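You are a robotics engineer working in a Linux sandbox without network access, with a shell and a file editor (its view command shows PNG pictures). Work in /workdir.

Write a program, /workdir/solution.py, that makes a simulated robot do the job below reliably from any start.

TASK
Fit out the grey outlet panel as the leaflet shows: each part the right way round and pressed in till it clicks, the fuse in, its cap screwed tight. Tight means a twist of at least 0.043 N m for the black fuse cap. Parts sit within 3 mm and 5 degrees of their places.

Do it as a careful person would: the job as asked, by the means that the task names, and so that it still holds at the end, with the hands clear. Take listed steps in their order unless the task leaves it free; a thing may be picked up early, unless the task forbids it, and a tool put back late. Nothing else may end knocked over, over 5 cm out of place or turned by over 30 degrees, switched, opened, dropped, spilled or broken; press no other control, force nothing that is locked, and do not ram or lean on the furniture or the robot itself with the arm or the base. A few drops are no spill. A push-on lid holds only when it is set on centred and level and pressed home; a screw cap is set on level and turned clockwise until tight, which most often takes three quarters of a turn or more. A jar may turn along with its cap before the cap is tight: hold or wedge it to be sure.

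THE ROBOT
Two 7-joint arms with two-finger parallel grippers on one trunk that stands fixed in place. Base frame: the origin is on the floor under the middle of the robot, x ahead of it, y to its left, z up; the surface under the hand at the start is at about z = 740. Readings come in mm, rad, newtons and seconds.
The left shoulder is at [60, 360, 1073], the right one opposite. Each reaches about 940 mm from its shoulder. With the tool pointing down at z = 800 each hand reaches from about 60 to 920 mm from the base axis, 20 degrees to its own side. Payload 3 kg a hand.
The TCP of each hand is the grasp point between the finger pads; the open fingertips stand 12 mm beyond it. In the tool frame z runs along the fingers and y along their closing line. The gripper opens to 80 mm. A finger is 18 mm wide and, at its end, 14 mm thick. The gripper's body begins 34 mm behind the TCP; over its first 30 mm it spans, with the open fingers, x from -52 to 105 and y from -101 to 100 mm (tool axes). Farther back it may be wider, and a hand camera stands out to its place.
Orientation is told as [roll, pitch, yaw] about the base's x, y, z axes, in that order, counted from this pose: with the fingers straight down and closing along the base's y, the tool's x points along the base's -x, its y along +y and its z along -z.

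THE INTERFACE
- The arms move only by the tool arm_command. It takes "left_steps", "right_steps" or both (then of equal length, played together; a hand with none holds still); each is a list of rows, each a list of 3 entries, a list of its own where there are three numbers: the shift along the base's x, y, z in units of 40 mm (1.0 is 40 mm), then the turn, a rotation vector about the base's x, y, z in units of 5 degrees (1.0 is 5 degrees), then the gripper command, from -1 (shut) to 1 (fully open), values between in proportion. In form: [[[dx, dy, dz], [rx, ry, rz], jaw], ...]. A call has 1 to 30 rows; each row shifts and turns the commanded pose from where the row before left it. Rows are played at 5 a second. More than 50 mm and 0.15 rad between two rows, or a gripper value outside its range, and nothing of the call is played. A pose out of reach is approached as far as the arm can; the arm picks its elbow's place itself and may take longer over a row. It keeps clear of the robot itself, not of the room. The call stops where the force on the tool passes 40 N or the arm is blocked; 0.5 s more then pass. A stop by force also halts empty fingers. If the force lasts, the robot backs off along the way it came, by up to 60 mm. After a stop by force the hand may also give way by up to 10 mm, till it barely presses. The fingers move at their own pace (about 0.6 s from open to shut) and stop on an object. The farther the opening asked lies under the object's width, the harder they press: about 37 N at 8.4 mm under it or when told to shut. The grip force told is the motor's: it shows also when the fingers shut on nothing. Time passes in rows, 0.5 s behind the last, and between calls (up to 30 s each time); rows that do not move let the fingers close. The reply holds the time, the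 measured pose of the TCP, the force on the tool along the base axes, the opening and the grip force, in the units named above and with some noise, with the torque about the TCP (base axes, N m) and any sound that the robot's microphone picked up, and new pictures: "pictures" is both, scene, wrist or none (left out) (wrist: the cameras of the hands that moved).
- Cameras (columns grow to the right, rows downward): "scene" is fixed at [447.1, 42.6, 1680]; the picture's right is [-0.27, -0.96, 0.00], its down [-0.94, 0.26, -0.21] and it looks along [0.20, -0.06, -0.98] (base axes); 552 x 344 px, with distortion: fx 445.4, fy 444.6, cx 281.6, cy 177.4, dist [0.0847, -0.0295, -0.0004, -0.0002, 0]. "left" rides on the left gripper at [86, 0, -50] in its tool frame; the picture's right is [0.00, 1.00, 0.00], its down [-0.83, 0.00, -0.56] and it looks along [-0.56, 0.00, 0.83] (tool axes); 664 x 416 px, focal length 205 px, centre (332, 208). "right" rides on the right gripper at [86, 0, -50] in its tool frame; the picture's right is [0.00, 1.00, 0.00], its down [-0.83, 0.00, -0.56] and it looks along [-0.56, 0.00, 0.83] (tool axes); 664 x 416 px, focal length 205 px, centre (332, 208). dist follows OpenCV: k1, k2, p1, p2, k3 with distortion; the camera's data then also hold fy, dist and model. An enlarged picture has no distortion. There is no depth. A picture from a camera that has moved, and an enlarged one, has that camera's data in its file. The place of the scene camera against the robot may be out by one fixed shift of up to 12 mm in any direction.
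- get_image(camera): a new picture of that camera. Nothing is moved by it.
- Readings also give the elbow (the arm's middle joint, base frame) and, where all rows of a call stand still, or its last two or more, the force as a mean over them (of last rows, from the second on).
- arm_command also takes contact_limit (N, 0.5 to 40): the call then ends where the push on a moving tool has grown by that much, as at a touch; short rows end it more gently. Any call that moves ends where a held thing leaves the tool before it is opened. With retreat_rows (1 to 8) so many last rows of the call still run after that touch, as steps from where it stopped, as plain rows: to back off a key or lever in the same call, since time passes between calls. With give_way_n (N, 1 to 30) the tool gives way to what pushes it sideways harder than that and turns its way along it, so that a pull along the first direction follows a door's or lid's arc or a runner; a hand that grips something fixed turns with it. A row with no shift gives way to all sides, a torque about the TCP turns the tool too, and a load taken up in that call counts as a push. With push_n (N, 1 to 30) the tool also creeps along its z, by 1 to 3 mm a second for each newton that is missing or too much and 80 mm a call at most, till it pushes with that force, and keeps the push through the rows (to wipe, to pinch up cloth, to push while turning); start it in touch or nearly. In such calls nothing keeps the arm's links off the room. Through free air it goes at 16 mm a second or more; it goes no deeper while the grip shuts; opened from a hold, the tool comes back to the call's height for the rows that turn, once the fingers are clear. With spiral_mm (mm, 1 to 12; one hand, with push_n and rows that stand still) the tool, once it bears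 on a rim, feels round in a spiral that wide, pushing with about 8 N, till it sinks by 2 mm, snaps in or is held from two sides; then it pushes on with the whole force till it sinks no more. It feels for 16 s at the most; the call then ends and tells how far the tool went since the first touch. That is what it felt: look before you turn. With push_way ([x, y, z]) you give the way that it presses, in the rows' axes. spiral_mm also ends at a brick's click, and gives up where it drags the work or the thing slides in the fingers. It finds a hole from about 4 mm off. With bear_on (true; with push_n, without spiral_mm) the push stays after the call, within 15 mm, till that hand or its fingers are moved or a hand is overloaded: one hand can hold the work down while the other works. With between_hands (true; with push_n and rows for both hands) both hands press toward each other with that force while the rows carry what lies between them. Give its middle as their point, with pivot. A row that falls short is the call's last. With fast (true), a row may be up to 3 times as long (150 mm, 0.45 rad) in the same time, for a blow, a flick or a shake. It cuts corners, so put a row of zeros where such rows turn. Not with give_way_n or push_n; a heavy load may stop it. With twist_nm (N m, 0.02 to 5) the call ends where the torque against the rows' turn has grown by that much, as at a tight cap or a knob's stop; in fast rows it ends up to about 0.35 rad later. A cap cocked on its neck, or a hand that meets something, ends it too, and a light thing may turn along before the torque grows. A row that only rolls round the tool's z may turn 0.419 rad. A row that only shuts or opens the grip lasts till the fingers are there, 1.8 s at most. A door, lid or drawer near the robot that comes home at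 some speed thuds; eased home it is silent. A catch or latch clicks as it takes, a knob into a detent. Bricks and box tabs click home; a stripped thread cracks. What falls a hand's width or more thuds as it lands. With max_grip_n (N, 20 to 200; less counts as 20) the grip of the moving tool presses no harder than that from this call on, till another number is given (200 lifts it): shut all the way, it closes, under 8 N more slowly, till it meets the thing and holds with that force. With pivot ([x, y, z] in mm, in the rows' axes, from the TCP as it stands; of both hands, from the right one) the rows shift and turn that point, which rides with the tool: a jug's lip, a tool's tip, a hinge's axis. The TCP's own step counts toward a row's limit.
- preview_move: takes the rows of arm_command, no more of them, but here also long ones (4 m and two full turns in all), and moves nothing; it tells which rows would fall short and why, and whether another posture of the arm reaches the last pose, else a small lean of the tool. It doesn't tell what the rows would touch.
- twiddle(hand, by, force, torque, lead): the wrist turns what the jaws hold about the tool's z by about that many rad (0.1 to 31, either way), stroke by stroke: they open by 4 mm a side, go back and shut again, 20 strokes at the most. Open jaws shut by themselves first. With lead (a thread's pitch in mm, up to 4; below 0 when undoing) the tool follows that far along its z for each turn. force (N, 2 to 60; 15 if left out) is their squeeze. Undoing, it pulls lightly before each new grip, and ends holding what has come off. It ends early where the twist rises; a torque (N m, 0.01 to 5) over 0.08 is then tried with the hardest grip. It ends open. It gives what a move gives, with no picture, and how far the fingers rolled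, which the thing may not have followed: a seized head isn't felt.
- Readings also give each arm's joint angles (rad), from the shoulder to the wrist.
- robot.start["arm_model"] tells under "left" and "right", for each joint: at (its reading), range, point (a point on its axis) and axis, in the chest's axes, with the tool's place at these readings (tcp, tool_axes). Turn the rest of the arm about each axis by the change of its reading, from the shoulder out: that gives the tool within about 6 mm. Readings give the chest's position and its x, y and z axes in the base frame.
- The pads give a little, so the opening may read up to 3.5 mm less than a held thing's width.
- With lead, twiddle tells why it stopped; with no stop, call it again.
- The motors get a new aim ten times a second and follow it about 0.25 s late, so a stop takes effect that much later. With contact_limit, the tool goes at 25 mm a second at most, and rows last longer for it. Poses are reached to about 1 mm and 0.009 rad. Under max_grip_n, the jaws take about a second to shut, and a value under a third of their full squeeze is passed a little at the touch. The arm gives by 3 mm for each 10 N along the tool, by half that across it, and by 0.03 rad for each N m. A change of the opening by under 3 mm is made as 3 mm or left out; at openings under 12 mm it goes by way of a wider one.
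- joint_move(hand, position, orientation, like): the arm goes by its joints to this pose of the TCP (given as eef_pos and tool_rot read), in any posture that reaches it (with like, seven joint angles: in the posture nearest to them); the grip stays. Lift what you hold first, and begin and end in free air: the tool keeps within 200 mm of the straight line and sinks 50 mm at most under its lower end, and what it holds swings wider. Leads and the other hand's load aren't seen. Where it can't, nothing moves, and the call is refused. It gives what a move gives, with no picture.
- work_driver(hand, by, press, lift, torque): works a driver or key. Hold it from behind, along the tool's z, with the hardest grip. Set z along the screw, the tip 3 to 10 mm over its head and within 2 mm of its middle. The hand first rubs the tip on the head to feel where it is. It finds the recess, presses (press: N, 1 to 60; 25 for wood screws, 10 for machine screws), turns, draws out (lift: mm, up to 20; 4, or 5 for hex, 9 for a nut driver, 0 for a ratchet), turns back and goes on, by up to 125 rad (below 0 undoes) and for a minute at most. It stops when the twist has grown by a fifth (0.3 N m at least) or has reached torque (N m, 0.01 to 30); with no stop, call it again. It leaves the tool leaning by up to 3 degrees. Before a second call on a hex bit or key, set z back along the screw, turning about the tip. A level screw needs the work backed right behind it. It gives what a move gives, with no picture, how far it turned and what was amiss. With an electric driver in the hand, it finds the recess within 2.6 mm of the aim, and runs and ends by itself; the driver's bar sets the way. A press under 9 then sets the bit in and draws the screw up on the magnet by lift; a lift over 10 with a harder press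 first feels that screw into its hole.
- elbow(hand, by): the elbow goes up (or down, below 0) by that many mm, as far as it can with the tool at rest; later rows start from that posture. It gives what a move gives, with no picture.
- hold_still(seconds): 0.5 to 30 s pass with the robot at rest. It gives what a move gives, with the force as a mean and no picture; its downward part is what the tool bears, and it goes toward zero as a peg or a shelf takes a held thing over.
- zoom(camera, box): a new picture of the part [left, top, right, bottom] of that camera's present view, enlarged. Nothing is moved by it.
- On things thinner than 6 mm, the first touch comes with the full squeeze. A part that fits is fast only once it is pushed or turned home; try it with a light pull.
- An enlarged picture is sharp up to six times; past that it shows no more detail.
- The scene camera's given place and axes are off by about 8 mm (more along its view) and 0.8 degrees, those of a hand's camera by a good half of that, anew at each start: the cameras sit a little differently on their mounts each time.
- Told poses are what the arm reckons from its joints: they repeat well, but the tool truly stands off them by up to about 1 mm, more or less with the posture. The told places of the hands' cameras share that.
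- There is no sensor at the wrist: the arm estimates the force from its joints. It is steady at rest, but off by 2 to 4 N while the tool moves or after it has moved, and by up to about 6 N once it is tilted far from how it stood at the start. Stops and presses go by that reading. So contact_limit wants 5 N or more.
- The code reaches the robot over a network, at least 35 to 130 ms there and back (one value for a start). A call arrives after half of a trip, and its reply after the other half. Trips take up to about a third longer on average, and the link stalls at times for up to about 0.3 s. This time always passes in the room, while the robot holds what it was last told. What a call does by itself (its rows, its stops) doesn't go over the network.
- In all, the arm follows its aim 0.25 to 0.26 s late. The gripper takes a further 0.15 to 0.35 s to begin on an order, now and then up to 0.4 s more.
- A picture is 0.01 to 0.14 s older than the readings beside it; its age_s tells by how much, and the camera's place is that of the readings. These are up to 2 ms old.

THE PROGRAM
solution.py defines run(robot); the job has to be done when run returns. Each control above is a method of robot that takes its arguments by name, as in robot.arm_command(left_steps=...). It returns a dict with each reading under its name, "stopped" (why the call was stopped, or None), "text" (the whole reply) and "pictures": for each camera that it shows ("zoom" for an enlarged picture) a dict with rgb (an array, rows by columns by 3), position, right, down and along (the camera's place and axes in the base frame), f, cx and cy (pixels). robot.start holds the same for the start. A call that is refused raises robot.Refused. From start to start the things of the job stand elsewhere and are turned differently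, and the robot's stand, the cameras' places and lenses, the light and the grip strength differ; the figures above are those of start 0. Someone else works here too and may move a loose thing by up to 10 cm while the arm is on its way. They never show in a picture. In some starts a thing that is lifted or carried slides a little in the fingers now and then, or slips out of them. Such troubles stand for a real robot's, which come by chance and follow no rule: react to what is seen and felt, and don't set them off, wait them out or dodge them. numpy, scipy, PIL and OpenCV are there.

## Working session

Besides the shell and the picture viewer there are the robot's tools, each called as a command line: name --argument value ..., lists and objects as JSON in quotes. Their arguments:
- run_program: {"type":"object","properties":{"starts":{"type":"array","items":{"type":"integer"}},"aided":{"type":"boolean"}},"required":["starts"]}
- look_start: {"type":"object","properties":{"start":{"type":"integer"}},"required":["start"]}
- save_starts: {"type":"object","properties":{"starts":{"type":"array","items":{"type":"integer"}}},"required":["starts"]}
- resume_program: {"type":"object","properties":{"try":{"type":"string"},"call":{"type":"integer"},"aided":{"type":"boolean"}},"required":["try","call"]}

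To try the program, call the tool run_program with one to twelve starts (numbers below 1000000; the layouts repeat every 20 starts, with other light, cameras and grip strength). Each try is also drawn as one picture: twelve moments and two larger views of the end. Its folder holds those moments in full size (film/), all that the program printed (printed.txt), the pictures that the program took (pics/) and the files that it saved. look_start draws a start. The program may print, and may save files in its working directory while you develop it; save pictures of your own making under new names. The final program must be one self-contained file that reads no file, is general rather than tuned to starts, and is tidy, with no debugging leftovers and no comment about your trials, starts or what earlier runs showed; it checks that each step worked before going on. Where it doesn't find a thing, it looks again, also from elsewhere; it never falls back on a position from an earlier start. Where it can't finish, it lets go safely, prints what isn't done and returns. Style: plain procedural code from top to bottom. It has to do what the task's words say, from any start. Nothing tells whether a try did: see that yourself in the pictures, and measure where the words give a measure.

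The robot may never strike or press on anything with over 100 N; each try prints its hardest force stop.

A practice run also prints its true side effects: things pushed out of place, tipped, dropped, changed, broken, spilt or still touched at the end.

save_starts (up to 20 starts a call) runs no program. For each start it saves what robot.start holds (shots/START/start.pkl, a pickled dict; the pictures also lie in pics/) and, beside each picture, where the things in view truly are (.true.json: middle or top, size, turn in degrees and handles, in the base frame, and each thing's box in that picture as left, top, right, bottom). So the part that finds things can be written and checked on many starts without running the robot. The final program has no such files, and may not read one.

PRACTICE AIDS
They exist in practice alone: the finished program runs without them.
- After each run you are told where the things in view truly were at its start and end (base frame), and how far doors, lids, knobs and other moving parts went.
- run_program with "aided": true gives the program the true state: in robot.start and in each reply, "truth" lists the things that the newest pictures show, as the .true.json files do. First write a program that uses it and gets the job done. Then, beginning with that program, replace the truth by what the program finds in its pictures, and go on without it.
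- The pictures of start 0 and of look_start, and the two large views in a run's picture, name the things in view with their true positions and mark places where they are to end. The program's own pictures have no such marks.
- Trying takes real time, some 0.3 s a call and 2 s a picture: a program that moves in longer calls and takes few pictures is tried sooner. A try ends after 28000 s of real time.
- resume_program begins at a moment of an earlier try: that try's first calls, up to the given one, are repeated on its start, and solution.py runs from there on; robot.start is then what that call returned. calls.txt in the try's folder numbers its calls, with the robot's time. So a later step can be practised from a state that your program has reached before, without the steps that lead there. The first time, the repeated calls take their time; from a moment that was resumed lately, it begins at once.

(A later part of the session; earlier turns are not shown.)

View /workdir/view/m.png

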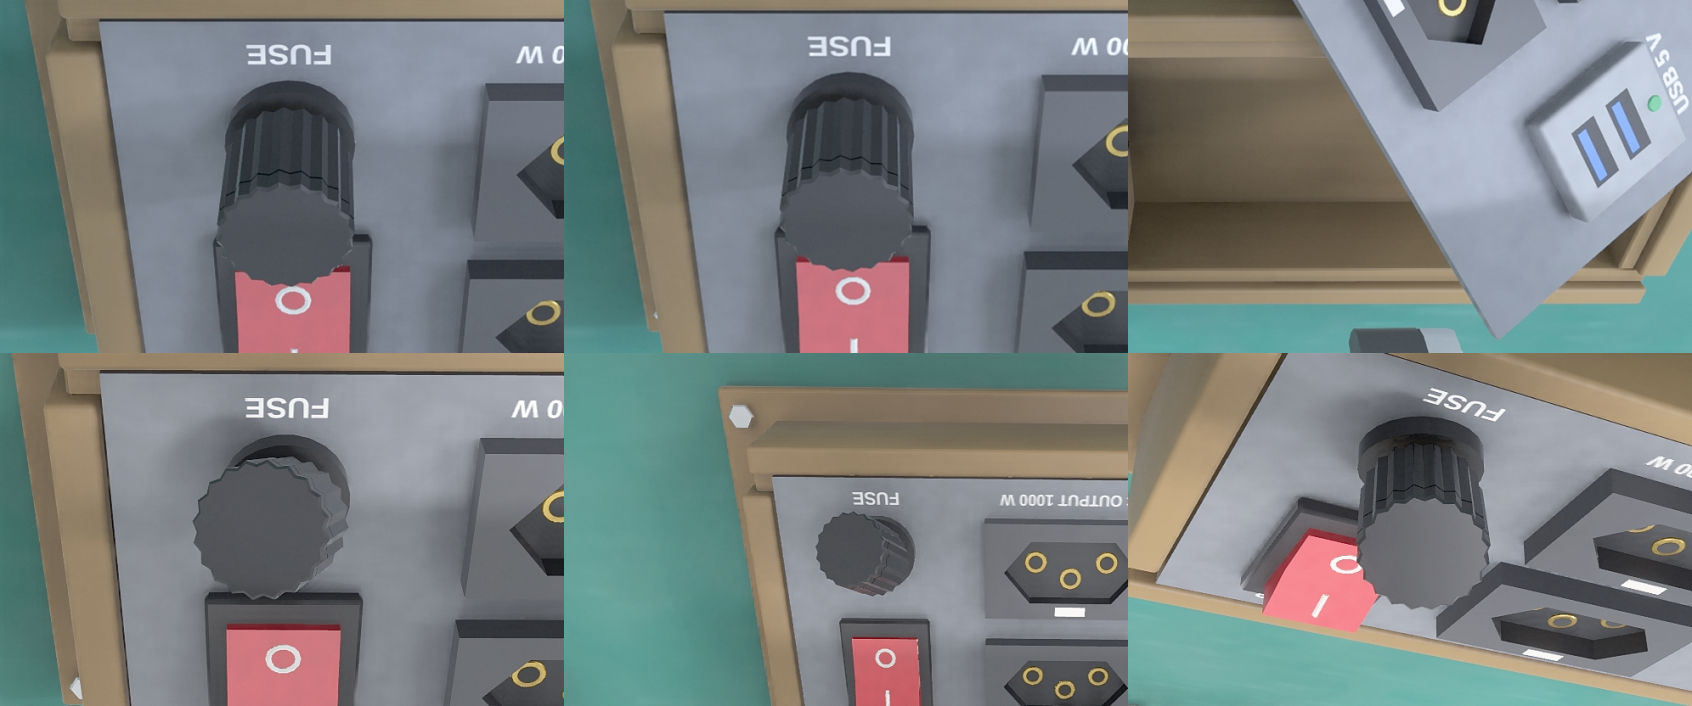

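```bash
cd /workdir; wc -l dev/p*.py; cat dev/p5_handle.py
```

```text
  143 dev/p0_geom.py
   81 dev/p1_models.py
  168 dev/p2_fit.py
  281 dev/p3_robot.py
  319 dev/p4_find.py
  270 dev/p5_handle.py
  127 dev/p6_fit_parts.py
  107 dev/p9_run.py
 1496 total


# ---------------------------------------------------------------- taking and passing parts

# Heights in a part's frame: where the fingertips end when it is held for fitting, and how far
# the fingers of a hand may reach that holds it from behind to pass it on.
TIPS_AT = {MAINS: -1.5, USB: -2.5, ROCKER: -3.0, SOCKET: 4.0, FUSE: 22.0, CAP: 8.0}
TAIL_ENDS = {MAINS: -5.5, USB: -6.0, ROCKER: -6.5, SOCKET: -8.0, FUSE: 18.0, CAP: 5.5}


def grip_width(kind, grip, margin=0.0):
    """How wide a part is between the fingers, given its pose in the tool frame."""
    points = apply(grip, MODELS[kind]["points"])
    between = points[(np.abs(points[:, 0]) < 9 + margin) & (points[:, 2] < TIP + margin)]
    return np.ptp(between[:, 1]) if len(between) else 0.0


def grasps(part, table):
    """The (tool pose, use, cost) that can take a part: to fit it, to pass it on, or only to move it."""
    kind, pose = part["kind"], part["pose"]
    axis, corners = pose[:3, 2], part["solid"]["corners"]
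    floor = max(corners[:, 2].min(), table)

    def tool_at(tips, yaw, offset=0.0, lean=0.0):
        z = max(tips[2], floor + (1.2 if kind == FUSE else 2.0) + 9 * abs(np.sin(np.radians(lean))))
        return shift(*tips[:2], z) @ turn(z=yaw) @ shift(x=offset) @ turn(y=lean) @ shift(z=TIP) @ DOWN

    if abs(axis[2]) > 0.8:
        tips = apply(pose, (0, 0, TIPS_AT[kind] if axis[2] > 0 else TAIL_ENDS[kind]))
        yaws = heading(pose[:3, 0]) + np.arange(0, 360, 15 if kind in ROUND else 90)
        slant = np.degrees(np.cross((0, 0, axis[2]), axis)) if abs(axis[2]) < 0.995 else np.zeros(3)
        for yaw in yaws:
            tool = nudged(tool_at(tips, yaw), tips, np.eye(3), np.array([0, 0, 0, *slant]))
            yield tool, "fit" if axis[2] > 0 else "pass", 0.0
    else:
        yield tool_at(apply(pose, (0, 0, TAIL_ENDS[kind] - 9)) - (0, 0, 8), heading(axis)), "pass", 0.0
        tips = apply(pose, MODELS[kind]["middle"]) - (0, 0, 8)
        yaws = heading(axis) + np.arange(0, 360, 90)
    for yaw in yaws:
        limit = np.ptp(apply(turn(z=-yaw), corners)[:, 0]) / 2 - 3
        offsets = limit * np.array([0, 0.5, -0.5, 1, -1]) if limit > 2 else [0.0]
        for offset, lean, rise in itertools.product(offsets, (0, 12, -12, 24, -24), (0, 2, 5, 9)):
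            tool = shift(z=rise) @ tool_at(tips, yaw, offset, lean)
            if tool[2, 3] - TIP < corners[:, 2].max() - 3:
                yield tool, "move", 60 + abs(lean) + abs(offset) + 4 * rise


def fitting_pose(kind, grip, seat):
    """The tool's pose when a part with this grip is at its seat; round parts leave the yaw at zero."""
    tool = seat @ inverse(grip)
    if kind in ROUND:
        tool = seat @ turn(z=90 - heading(tool[:3, 1])) @ inverse(grip)
    return tool


def fitting_ease(job, hand, kind, grip, seat):
    """How much room the arm has to fit a part with this grip; below 0 it cannot."""
    tool = fitting_pose(kind, grip, seat)
    return min(spare_reach(job, hand, tool), 4 * (15 - angle_between(tool[:3, 2], (0, 0, -1))))


def choose_grasp(job, part, seat):
    """The best (hand, tool pose, opening, use) for taking a part."""
    kind, bodies, best_cost, best = part["kind"], obstacles(job, but=part), np.inf, None
    for tool, use, cost in sorted(grasps(part, job.table), key=lambda grasp: grasp[2]):
        if cost > best_cost + 18:
            break
        grip, way_in = inverse(tool) @ part["pose"], [tool @ shift(z=-back) for back in (0, 25, 55)]
        for spare, needed, penalty in ((15, 8, 0), (13, 4, 10), (9, 2, 35), (6, 1, 90), (4, 0, 150)):
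            width = grip_width(kind, grip, 2) + spare
            if width <= 80 and all(clearance(pose, width, bodies) > needed for pose in way_in):
                break
        else:
            continue
        if apply(tool, hand_shape(round(width))["corners"])[:, 2].min() < job.table + 0.5:
            continue
        if use == "fit" and kind not in ROUND and (abs(grip[1, 0]) > 0.7) == (kind == MAINS):
            penalty += 20
        for hand in HANDS:
            ease = min(spare_reach(job, hand, pose) for pose in way_in)
            if use == "fit":
                ease = min(ease, fitting_ease(job, hand, kind, grip, seat))
            total = cost + penalty - 0.3 * min(ease, 60) + 0.01 * np.linalg.norm(tool[:3, 3] - job.shoulders[hand])
            total += sum(45 if apart(tool, pose) < 20 else 15 for other, pose in job.failed_grasps
                         if other == hand and np.linalg.norm((tool - pose)[:3, 3]) < 30)
            if ease > 0 and total < best_cost:
                best_cost, best = total, (hand, tool, width, use)
    if best is None:
        raise Trouble(f"no hand can get at the {kind}")
    return best


def look_again(job, hand, part):
    """The present pose of a loose part, as this hand sees it from where it is."""
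    kind, pose, blockers = part["kind"], part["pose"], obstacles(job, but=part)
    model, standing = MODELS[kind], abs(pose[2, 2]) > 0.8
    view = close_view(job, hand, apply(pose, model["corners"]), 10)
    if kind == FUSE and standing:
        pose, support = fit_standing_fuse(pose, view, blockers)
    else:
        centre, yaws = apply(pose, model["middle"]), (0,) if standing and kind in ROUND else (-8, -4, 0, 4, 8)
        poses = [shift(*centre) @ turn(z=yaw) @ shift(*-centre) @ pose for yaw in yaws]
        pose, support = best_fit(model, view, poses, grid(6, 0.75), 0.7, (2, 2, 0.8, 0.3, 0.3, 3), blockers)
    if support < 0.55:
        forget(job, part)
        raise Trouble(f"the {kind} is no longer where it was seen")
    return right_way_round(kind, pose, view, blockers)


def close_on(job, hand, kind, pose):
    """Shuts the fingers on a part at this pose and checks that they stop at its width."""
    grip = inverse(tool_pose(job, hand)) @ pose
    width = grip_width(kind, grip)
    set_jaws(job, hand, 0, max_grip_n=25 if kind == FUSE else 200)
    if not 0.7 * width - 2 < opening(job, hand) < width + 2.5:
        raise Trouble(f"the fingers stopped at {opening(job, hand):.0f} mm, not on the {kind}")
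    job.held[hand] = {"kind": kind, "pose": shift(y=-apply(grip, MODELS[kind]["middle"])[1]) @ grip}


def check_grip(job, hand):
    """Measures how the part really sits between the fingers."""
    held = job.held[hand]
    kind, model, blockers = held["kind"], MODELS[held["kind"]], obstacles(job)
    view = close_view(job, hand, apply(tool_pose(job, hand) @ held["pose"], model["corners"]), 7)
    tool, axes = view["tool"], view["tool"][:3, :3]
    pose, support = refine(model, tool @ held["pose"], [view], (2, 1, 1, 1, 1, 1), axes, blockers=blockers)
    if support < 0.85:
        poses = [tool @ shift(z=6) @ turn(y=tilt) @ shift(z=-6) @ held["pose"] for tilt in range(-30, 31, 3)]
        slid = best_fit(model, view, poses, grid(9, 1, axes.T[::2]), 0.7, (3, 1, 3, 1, 3, 1), blockers, axes)
        if slid[1] > support + 0.12:
            pose, support = slid
    if support < 0.4 or opening(job, hand) < 2:
        raise Trouble(f"the {kind} is not seen in the {hand} hand")
    held["pose"] = inverse(tool) @ right_way_round(kind, pose, view, blockers)


def take(job, hand, part, planned, width, seat):
    """Lifts a part with this grasp; returns False, without touching it, if it lies too far from where it was seen."""
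    kind = part["kind"]
    park(job, other_hand(hand))
    job.jaws[hand] = width
    travel(job, hand, planned @ shift(z=-55))
    pose = look_again(job, hand, part)
    tool = turn(z=rotation_between(part["pose"], pose)[2]) @ planned
    tool[:3, 3] = apply(pose @ inverse(part["pose"]), planned[:3, 3])
    part.update(thing(kind, pose))
    if apart(tool, planned) > 3.5:
        return False
    move(job, hand, tool @ shift(z=-45))
    if any(creep(job, hand, tool @ shift(z=-back), pace=5) > 2.5 for back in (22, 0)):
        raise Trouble(f"the fingers met something on their way down to the {kind}")
    close_on(job, hand, kind, part["pose"])
    forget(job, part)
    on_thread = kind == CAP and np.linalg.norm((pose - seat)[:3, 3]) < 8
    if on_thread:
        twiddle(job, hand, by=-31, lead=-1.0)
        set_jaws(job, hand, 0)
    move(job, hand, shift(z=45) @ tool_pose(job, hand), pace=12)
    if on_thread:
        unroll(job, hand)
    check_grip(job, hand)
    return True


def pick(job, part, seat):
    """Picks a loose part up; returns the hand and what its grip is good for."""
    for _ in range(3):
        hand, tool, width, use = choose_grasp(job, part, seat)
        try:
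            if take(job, hand, part, tool, width, seat):
                return hand, use
        except Trouble:
            job.failed_grasps.append((hand, tool))
            raise
    raise Trouble(f"the {part['kind']} does not stay in one place")


def free_spot(job, x, y, reach):
    """A point of the mat near (x, y) with room all round."""
    points = grid(reach, 10) + (x, y, job.table + 5)
    room = np.min([outside(body, points) for body in obstacles(job)], axis=0)
    return points[np.argmax(np.minimum(room, 70) - 0.15 * np.linalg.norm(points[:, :2] - (x, y), axis=1))] - (0, 0, 5)


def let_go(job, hand, rise=45.0):
    """Opens the fingers a little, if they are shut, and draws them straight back."""
    job.held[hand] = None
    if job.jaws[hand] == 0:
        set_jaws(job, hand, opening(job, hand) + 8)
    move(job, hand, tool_pose(job, hand) @ shift(z=-rise), within=4, pace=15)


def put_down(job, hand):
    """Sets the held part on a free spot that both hands can reach."""
    kind, grip = job.held[hand]["kind"], job.held[hand]["pose"]
    spot, options = free_spot(job, 480, 120 * SIDE[hand], reach=100), []
    spins = range(0, 360, 5) if kind in ROUND else (0,)
    for rest, spin in itertools.product(RESTS[kind], spins):
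        tool = rest @ turn(z=spin) @ inverse(grip)
        options.append((angle_between(tool[:3, 2], (0, 0, -1)), turn(z=90 - heading(tool[:3, 1])) @ tool))
    tool = shift(*spot) @ min(options, key=lambda option: option[0])[1]
    park(job, other_hand(hand))
    travel(job, hand, shift(z=25) @ tool)
    creep(job, hand, shift(z=-0.5) @ tool)
    let_go(job, hand)
    job.loose.append(thing(kind, tool @ grip))


def held_from_behind(held):
    """Whether the fingers leave the front of the part free for the other hand."""
    pads = apply(inverse(held["pose"]), box((-9, 9), (0,), (TIP, -8)))
    return pads[:, 2].max() < TIPS_AT[held["kind"]] - 1 and held["pose"][2, 2] > -0.3


def hand_over(job, giver):
    """Passes a part that is held from behind to the other hand, which takes it along its axis."""
    taker, held, side = other_hand(giver), job.held[giver], SIDE[giver]
    kind, model = held["kind"], MODELS[held["kind"]]

    def taking_pose(pose, giving):
        yaw = heading(-pose[:3, :3].T @ giving[:3, 1]) - 90
        return pose @ shift(z=TIPS_AT[kind] + TIP) @ turn(z=yaw if kind in ROUND else 90 * round(yaw / 90)) @ DOWN

    tilt = angle_between(taking_pose(held["pose"], np.eye(4))[:3, 2], (0, 0, 1)) / 2
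    upright = turn(z=-side * 90) @ DOWN
    lowest = apply(turn(x=-side * tilt) @ upright, hand_shape(0)["corners"])[:, 2].min()
    place = shift(*free_spot(job, 470, 0, reach=50) + (0, 0, 75 - lowest))
    giving = place @ turn(x=-side * tilt) @ upright
    travel(job, giver, place @ upright, within=10)
    if not swing(job, giver, giving, FACING_POSTURE):
        move(job, giver, giving, pace=25)
    check_grip(job, giver)
    pose = tool_pose(job, giver) @ held["pose"]
    taking = taking_pose(pose, giving)
    job.jaws[taker] = grip_width(kind, inverse(taking) @ pose, 0.5) + 14
    if not swing(job, taker, taking @ shift(z=-150), FACING_POSTURE):
        travel(job, taker, taking @ shift(z=-150), within=5)
    move(job, taker, taking @ shift(z=-35))
    view = close_view(job, taker, apply(pose, model["corners"]), 8)
    blockers = [moved(solid(corners), tool_pose(job, giver)) for corners in fingers(opening(job, giver))]
    pose = search(model, view, [pose], grid(5, 0.7, taking[:3, :2].T), 0.6, blockers)[0][1]
    pose, support = refine(model, pose, [view], (2, 2, 1, 1.5, 1.5, 1.5), taking[:3, :3], 1.5, blockers)
    if support < 0.4:
        raise Trouble(f"the {taker} hand does not see the {kind} in the {giver} hand")
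    taking = taking_pose(pose, giving)
    home_in(job, taker, taking @ shift(z=-12), -16 * taking[:3, 2])
    if creep(job, taker, taking) > 3:
        raise Trouble(f"the {taker} hand met something before it reached the {kind}")
    close_on(job, taker, kind, pose)
    let_go(job, giver, rise=110)
    swing(job, giver, parking_pose(job, giver), EASY_POSTURE)
    park(job, giver)
    check_grip(job, taker)
    return taker


def fetch(job, kind, seat):
    """Gets a part of this kind into a hand, held so that it can be fitted; returns the hand."""
    for _ in range(5):
        parts = sorted((part for part in job.loose if part["kind"] == kind), key=lambda part: -part["score"])
        if not parts:
            raise Trouble(f"no loose {kind} was found")
        nearest = min(parts[:needed(job, kind)], key=lambda part: np.linalg.norm(part["pose"][:3, 3] - seat[:3, 3]))
        hand, use = pick(job, nearest, seat)
        if use == "pass" and held_from_behind(job.held[hand]):
            hand = hand_over(job, hand)
        if use != "move" and fitting_ease(job, hand, kind, job.held[hand]["pose"], seat) > 0:
            return hand
        put_down(job, hand)
    raise Trouble(f"no grip was found that lets the {kind} be fitted")
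```

```bash
cd /workdir; cat dev/p6_fit_parts.py dev/p9_run.py
```

```text
# ---------------------------------------------------------------- fitting parts

# How far above its seat a part begins to enter, and where it is let go.
ENTRY = {MAINS: 19.2, USB: 20.0, ROCKER: 20.0, SOCKET: 26.0, FUSE: 26.0, CAP: 7.0}
LEAVE = {MAINS: 4.0, USB: 4.5, ROCKER: 5.0, SOCKET: 4.0, FUSE: 8.0, CAP: 3.0}
# The height of the face that is pressed, and the opening for it: the rocker is pressed on its bezel.
PRESS = {MAINS: (4.5, 14.0), USB: (4.0, 0.0), ROCKER: (3.0, 26.0), SOCKET: (10.0, 0.0)}


def fit_panel(job, hand, blockers=()):
    """The panel's pose as this hand sees it from where it is."""
    model = panel_model(len(job.fitted))
    view = close_view(job, hand, apply(job.panel, model["points"][::10]), 5)
    poses = [job.panel @ shift(z=z) @ turn(z=yaw) for z in (-2, -1, 0, 1, 2) for yaw in (-0.6, 0, 0.6)]
    pose, support = best_fit(model, view, poses, grid(4, 0.33), 0.3, (2, 2, 1.5, 0.4, 0.4, 1), blockers)
    if support < 0.4:
        raise Trouble("the panel is not seen in its place")
    return pose


def seat_on(panel, seat):
    """A seat in the base frame, taken as level."""
    return shift(*(panel @ seat)[:3, 3]) @ turn(z=heading(panel[:3, 0]))


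def insert(job, hand, seat):
    """Brings the held part into its opening, as far as the fingers can go with it."""
    held = job.held[hand]
    kind, entry = held["kind"], ENTRY[held["kind"]]

    def above(target, height):
        return shift(z=height) @ fitting_pose(kind, held["pose"], target)

    for _ in range(3):
        travel(job, hand, above(seat_on(job.panel, seat), entry + 22))
        check_grip(job, hand)
        in_hand = [moved(body, tool_pose(job, hand) @ held["pose"]) for body in MODELS[kind]["solids"]]
        target = seat_on(fit_panel(job, hand, in_hand), seat)
        if fitting_ease(job, hand, kind, held["pose"], target) < 0:
            break
        leave = LEAVE[kind]
        while clearance(above(target, leave), opening(job, hand) + 9, fixtures(job)) < 1 and leave < entry - 6:
            leave += 0.5
        home_in(job, hand, above(target, entry + 2.5), (0, 0, 13))
        creep(job, hand, above(target, leave), pace=2)
        wanted = above(target, entry - min(6.0, entry - leave - 1.5))[2, 3]
        if tool_pose(job, hand)[2, 3] > wanted:
            play(job, hand, still(2), push_n=5 if kind in (FUSE, CAP) else 8, spiral_mm=4, push_way=[0, 0, -1])
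        if tool_pose(job, hand)[2, 3] < wanted:
            return target
        move(job, hand, shift(z=20) @ tool_pose(job, hand), pace=8)
    raise Trouble(f"the {kind} does not go into its opening")


def look_at_seat(job, hand, kind, seat):
    """The seat as this hand sees it, and how far a part stands above it (None where none is seen there)."""
    model, tool = MODELS[kind], tool_pose(job, hand)
    target = seat_on(job.panel, seat)
    job.jaws[hand] = 50.0
    travel(job, hand, shift(*target[:2, 3], job.panel[2, 3] + 75) @ turn(z=heading(tool[:3, 1]) - 90) @ DOWN)
    target = seat_on(fit_panel(job, hand, [moved(HULLS[kind], target)]), seat)
    blockers = [moved(solid(PANEL_PLATE), target @ inverse(seat))]
    blockers += [part["solid"] for part in job.fitted if kind != CAP or part["kind"] != FUSE]
    view = close_view(job, hand, apply(target, model["corners"]), 8)
    heights = np.outer(np.arange(-2, 14, 0.25), (0, 0, 1))
    pose, support = best_fit(model, view, [target], heights, 0.5, (0.1, 0.1, 2, 1, 1, 0.5), blockers)
    if support < 0.65 or (kind != CAP and right_way_round(kind, pose, view, blockers) is not pose):
        return target, None
    return target, pose[2, 3] - target[2, 3]


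def press(job, hand, kind, target):
    """Presses a part that stands in its opening, harder and harder, till it clicks."""
    top, width = PRESS[kind]
    yaw = -90 * SIDE[hand] if kind == ROCKER else 90 * round(heading(tool_pose(job, hand)[:3, 1]) / 90 - 1)
    tool = target @ shift(z=top + TIP) @ turn(z=yaw) @ DOWN
    job.jaws[hand] = width
    move(job, hand, at_height(tool_pose(job, hand), tool[2, 3] + 25), shift(z=25) @ tool)
    creep(job, hand, shift(z=9) @ tool, pace=4)
    creep(job, hand, tool, pace=3)
    for force in (14, 20, 26, 30, 30):
        if not job.clicked:
            play(job, hand, still(8), push_n=force)
    move(job, hand, shift(z=40) @ tool_pose(job, hand), within=15, pace=15)


def screw_tight(job, hand, target):
    """Takes the cap anew, squarely on its axis, and turns it till it has stood a firm twist twice."""
    aside = apply(job.held[hand]["pose"], MODELS[CAP]["middle"])[1]
    job.held[hand] = None
    set_jaws(job, hand, opening(job, hand) + 9)
    home_in(job, hand, target @ shift(0, -aside, LEAVE[CAP] + TIPS_AT[CAP] + TIP) @ DOWN, (0, 0, 12))
    for _ in range(2):
        for _ in range(4):
            stopped = twiddle(job, hand, by=25, torque=0.078, lead=1.0)
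            if stopped:
                break
        job.jaws[hand] = opening(job, hand) + 4
        if not stopped or "twist" not in stopped:
            break
    let_go(job, hand, rise=25)
    unroll(job, hand)
    if not stopped or "twist" not in stopped:
        raise Trouble("the cap does not get tight")


def fasten(job, hand, kind, seat, target):
    """Presses a part that stands in its opening home, if its kind needs that, and checks that it is home."""
    if kind in PRESS:
        press(job, hand, kind, target)
    _, height = look_at_seat(job, hand, kind, seat)
    if height is None or abs(height) > (0.6 if kind in PRESS and not job.clicked else 1.5):
        raise Trouble(f"the {kind} is not home")


def fit_part(job, kind, seat):
    """Fetches a part and fits it."""
    hand = fetch(job, kind, seat_on(job.panel, seat))
    job.clicked = False
    target = insert(job, hand, seat)
    if kind == CAP:
        screw_tight(job, hand, target)
    else:
        let_go(job, hand, rise=25)
    fasten(job, hand, kind, seat, target)


# ---------------------------------------------------------------- the job

def begin(robot):
    start = robot.start
    job = SimpleNamespace(robot=robot, now=start, clicked=False, table=TABLE_Z, panel=None, leaflet=None, loose=[],
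                          fitted=[], failed_grasps=[], aims={}, jaws={}, held={}, shoulders={}, told_mounts={},
                          mounts={})
    for hand in HANDS:
        job.aims[hand], job.jaws[hand], job.held[hand] = tool_pose(job, hand), 80.0, None
        job.shoulders[hand] = np.array(start["chest position"]) + start["arm_model"][hand]["point"][0]
        job.told_mounts[hand] = inverse(tool_pose(job, hand)) @ told_camera(start["pictures"][hand])
    return job


def free_hands(job):
    """Sets down what a hand still holds, or opens it, and takes both hands out of the way."""
    for hand in sorted(HANDS, key=lambda hand: job.held[hand] is not None):
        for attempt in range(3):
            with suppress(Trouble, job.robot.Refused):
                if job.held[hand] and not job.held[other_hand(hand)]:
                    creep(job, hand, shift(z=25) @ tool_pose(job, hand), pace=5)
                    if attempt and opening(job, hand) > 2:
                        park(job, hand)
                    if opening(job, hand) > 2:
                        put_down(job, hand)
                    job.held[hand] = None
        with suppress(Trouble, job.robot.Refused):
            if job.held[hand] or tool_pose(job, hand)[2, 3] < job.table + 200:
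                let_go(job, hand, rise=60)
            park(job, hand)


def get_ready(job):
    """Finds the panel, calibrates the hand cameras on it and finds the parts; returns whether that worked."""
    for attempt in range(4):
        try:
            job.mounts = dict(job.told_mounts)
            views = overviews(job, nudge=20 * attempt)
            find_panel(job, views)
            for hand in HANDS:
                calibrate(job, hand)
            survey(job, views)
            return True
        except (Trouble, job.robot.Refused) as trouble:
            print(f"Looking round: {trouble}")
            free_hands(job)
    return False


def find_again(job, kind, before, nudge):
    """Seeks the parts of a kind anew: on the mat, then wherever one may have fallen, then among the others."""
    forget(job, *(other for other in job.loose if other["kind"] in (kind, BLOCK if kind == FUSE else kind)))
    views = overviews(job, nudge)
    puzzles = survey(job, views)
    if missing(job, kind):
        for spot in (changed_spots(job, before) + puzzles)[:4]:
            if missing(job, kind):
                locate(job, kind, spot)
    if missing(job, kind):
        job.loose = []
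        survey(job, views)


def recover(job, kind, seat, before, nudge):
    """Goes on with a step after trouble, from wherever its part is now."""
    hand, height = HANDS[int((job.panel @ seat)[1, 3] < 0)], None
    with suppress(Trouble):
        target, height = look_at_seat(job, hand, kind, seat)
    if height is None:
        find_again(job, kind, before, nudge)
    elif kind in PRESS or (kind == FUSE and height < 1.5):
        return fasten(job, hand, kind, seat, target)
    else:
        forget(job, *(other for other in job.loose if other["kind"] == kind))
        job.loose.append(thing(kind, shift(z=height) @ target))
    return fit_part(job, kind, seat)


def do_step(job, kind, seat):
    """Does one step of the leaflet, with further attempts after any trouble; returns whether it is done."""
    before, job.clicked = None, False
    for attempt in range(10):
        try:
            if before is None:
                before = scene_view(job, np.vstack([body["corners"] for body in stands(job)]))
                fit_part(job, kind, seat)
            else:
                recover(job, kind, seat, before, nudge=20 * (attempt % 4))
            job.fitted.append(thing(kind, seat_on(job.panel, seat)))
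            return True
        except (Trouble, job.robot.Refused) as trouble:
            print(f"The {kind}: {trouble}")
            free_hands(job)
    return False


def run(robot):
    job = begin(robot)
    if get_ready(job):
        for kind, seat in SEATS:
            if not do_step(job, kind, seat):
                break
    free_hands(job)
    left = [kind for kind, _ in SEATS[len(job.fitted):]]
    print(f"Not fitted: {', '.join(left)}." if left else "The panel is fitted out.")
```

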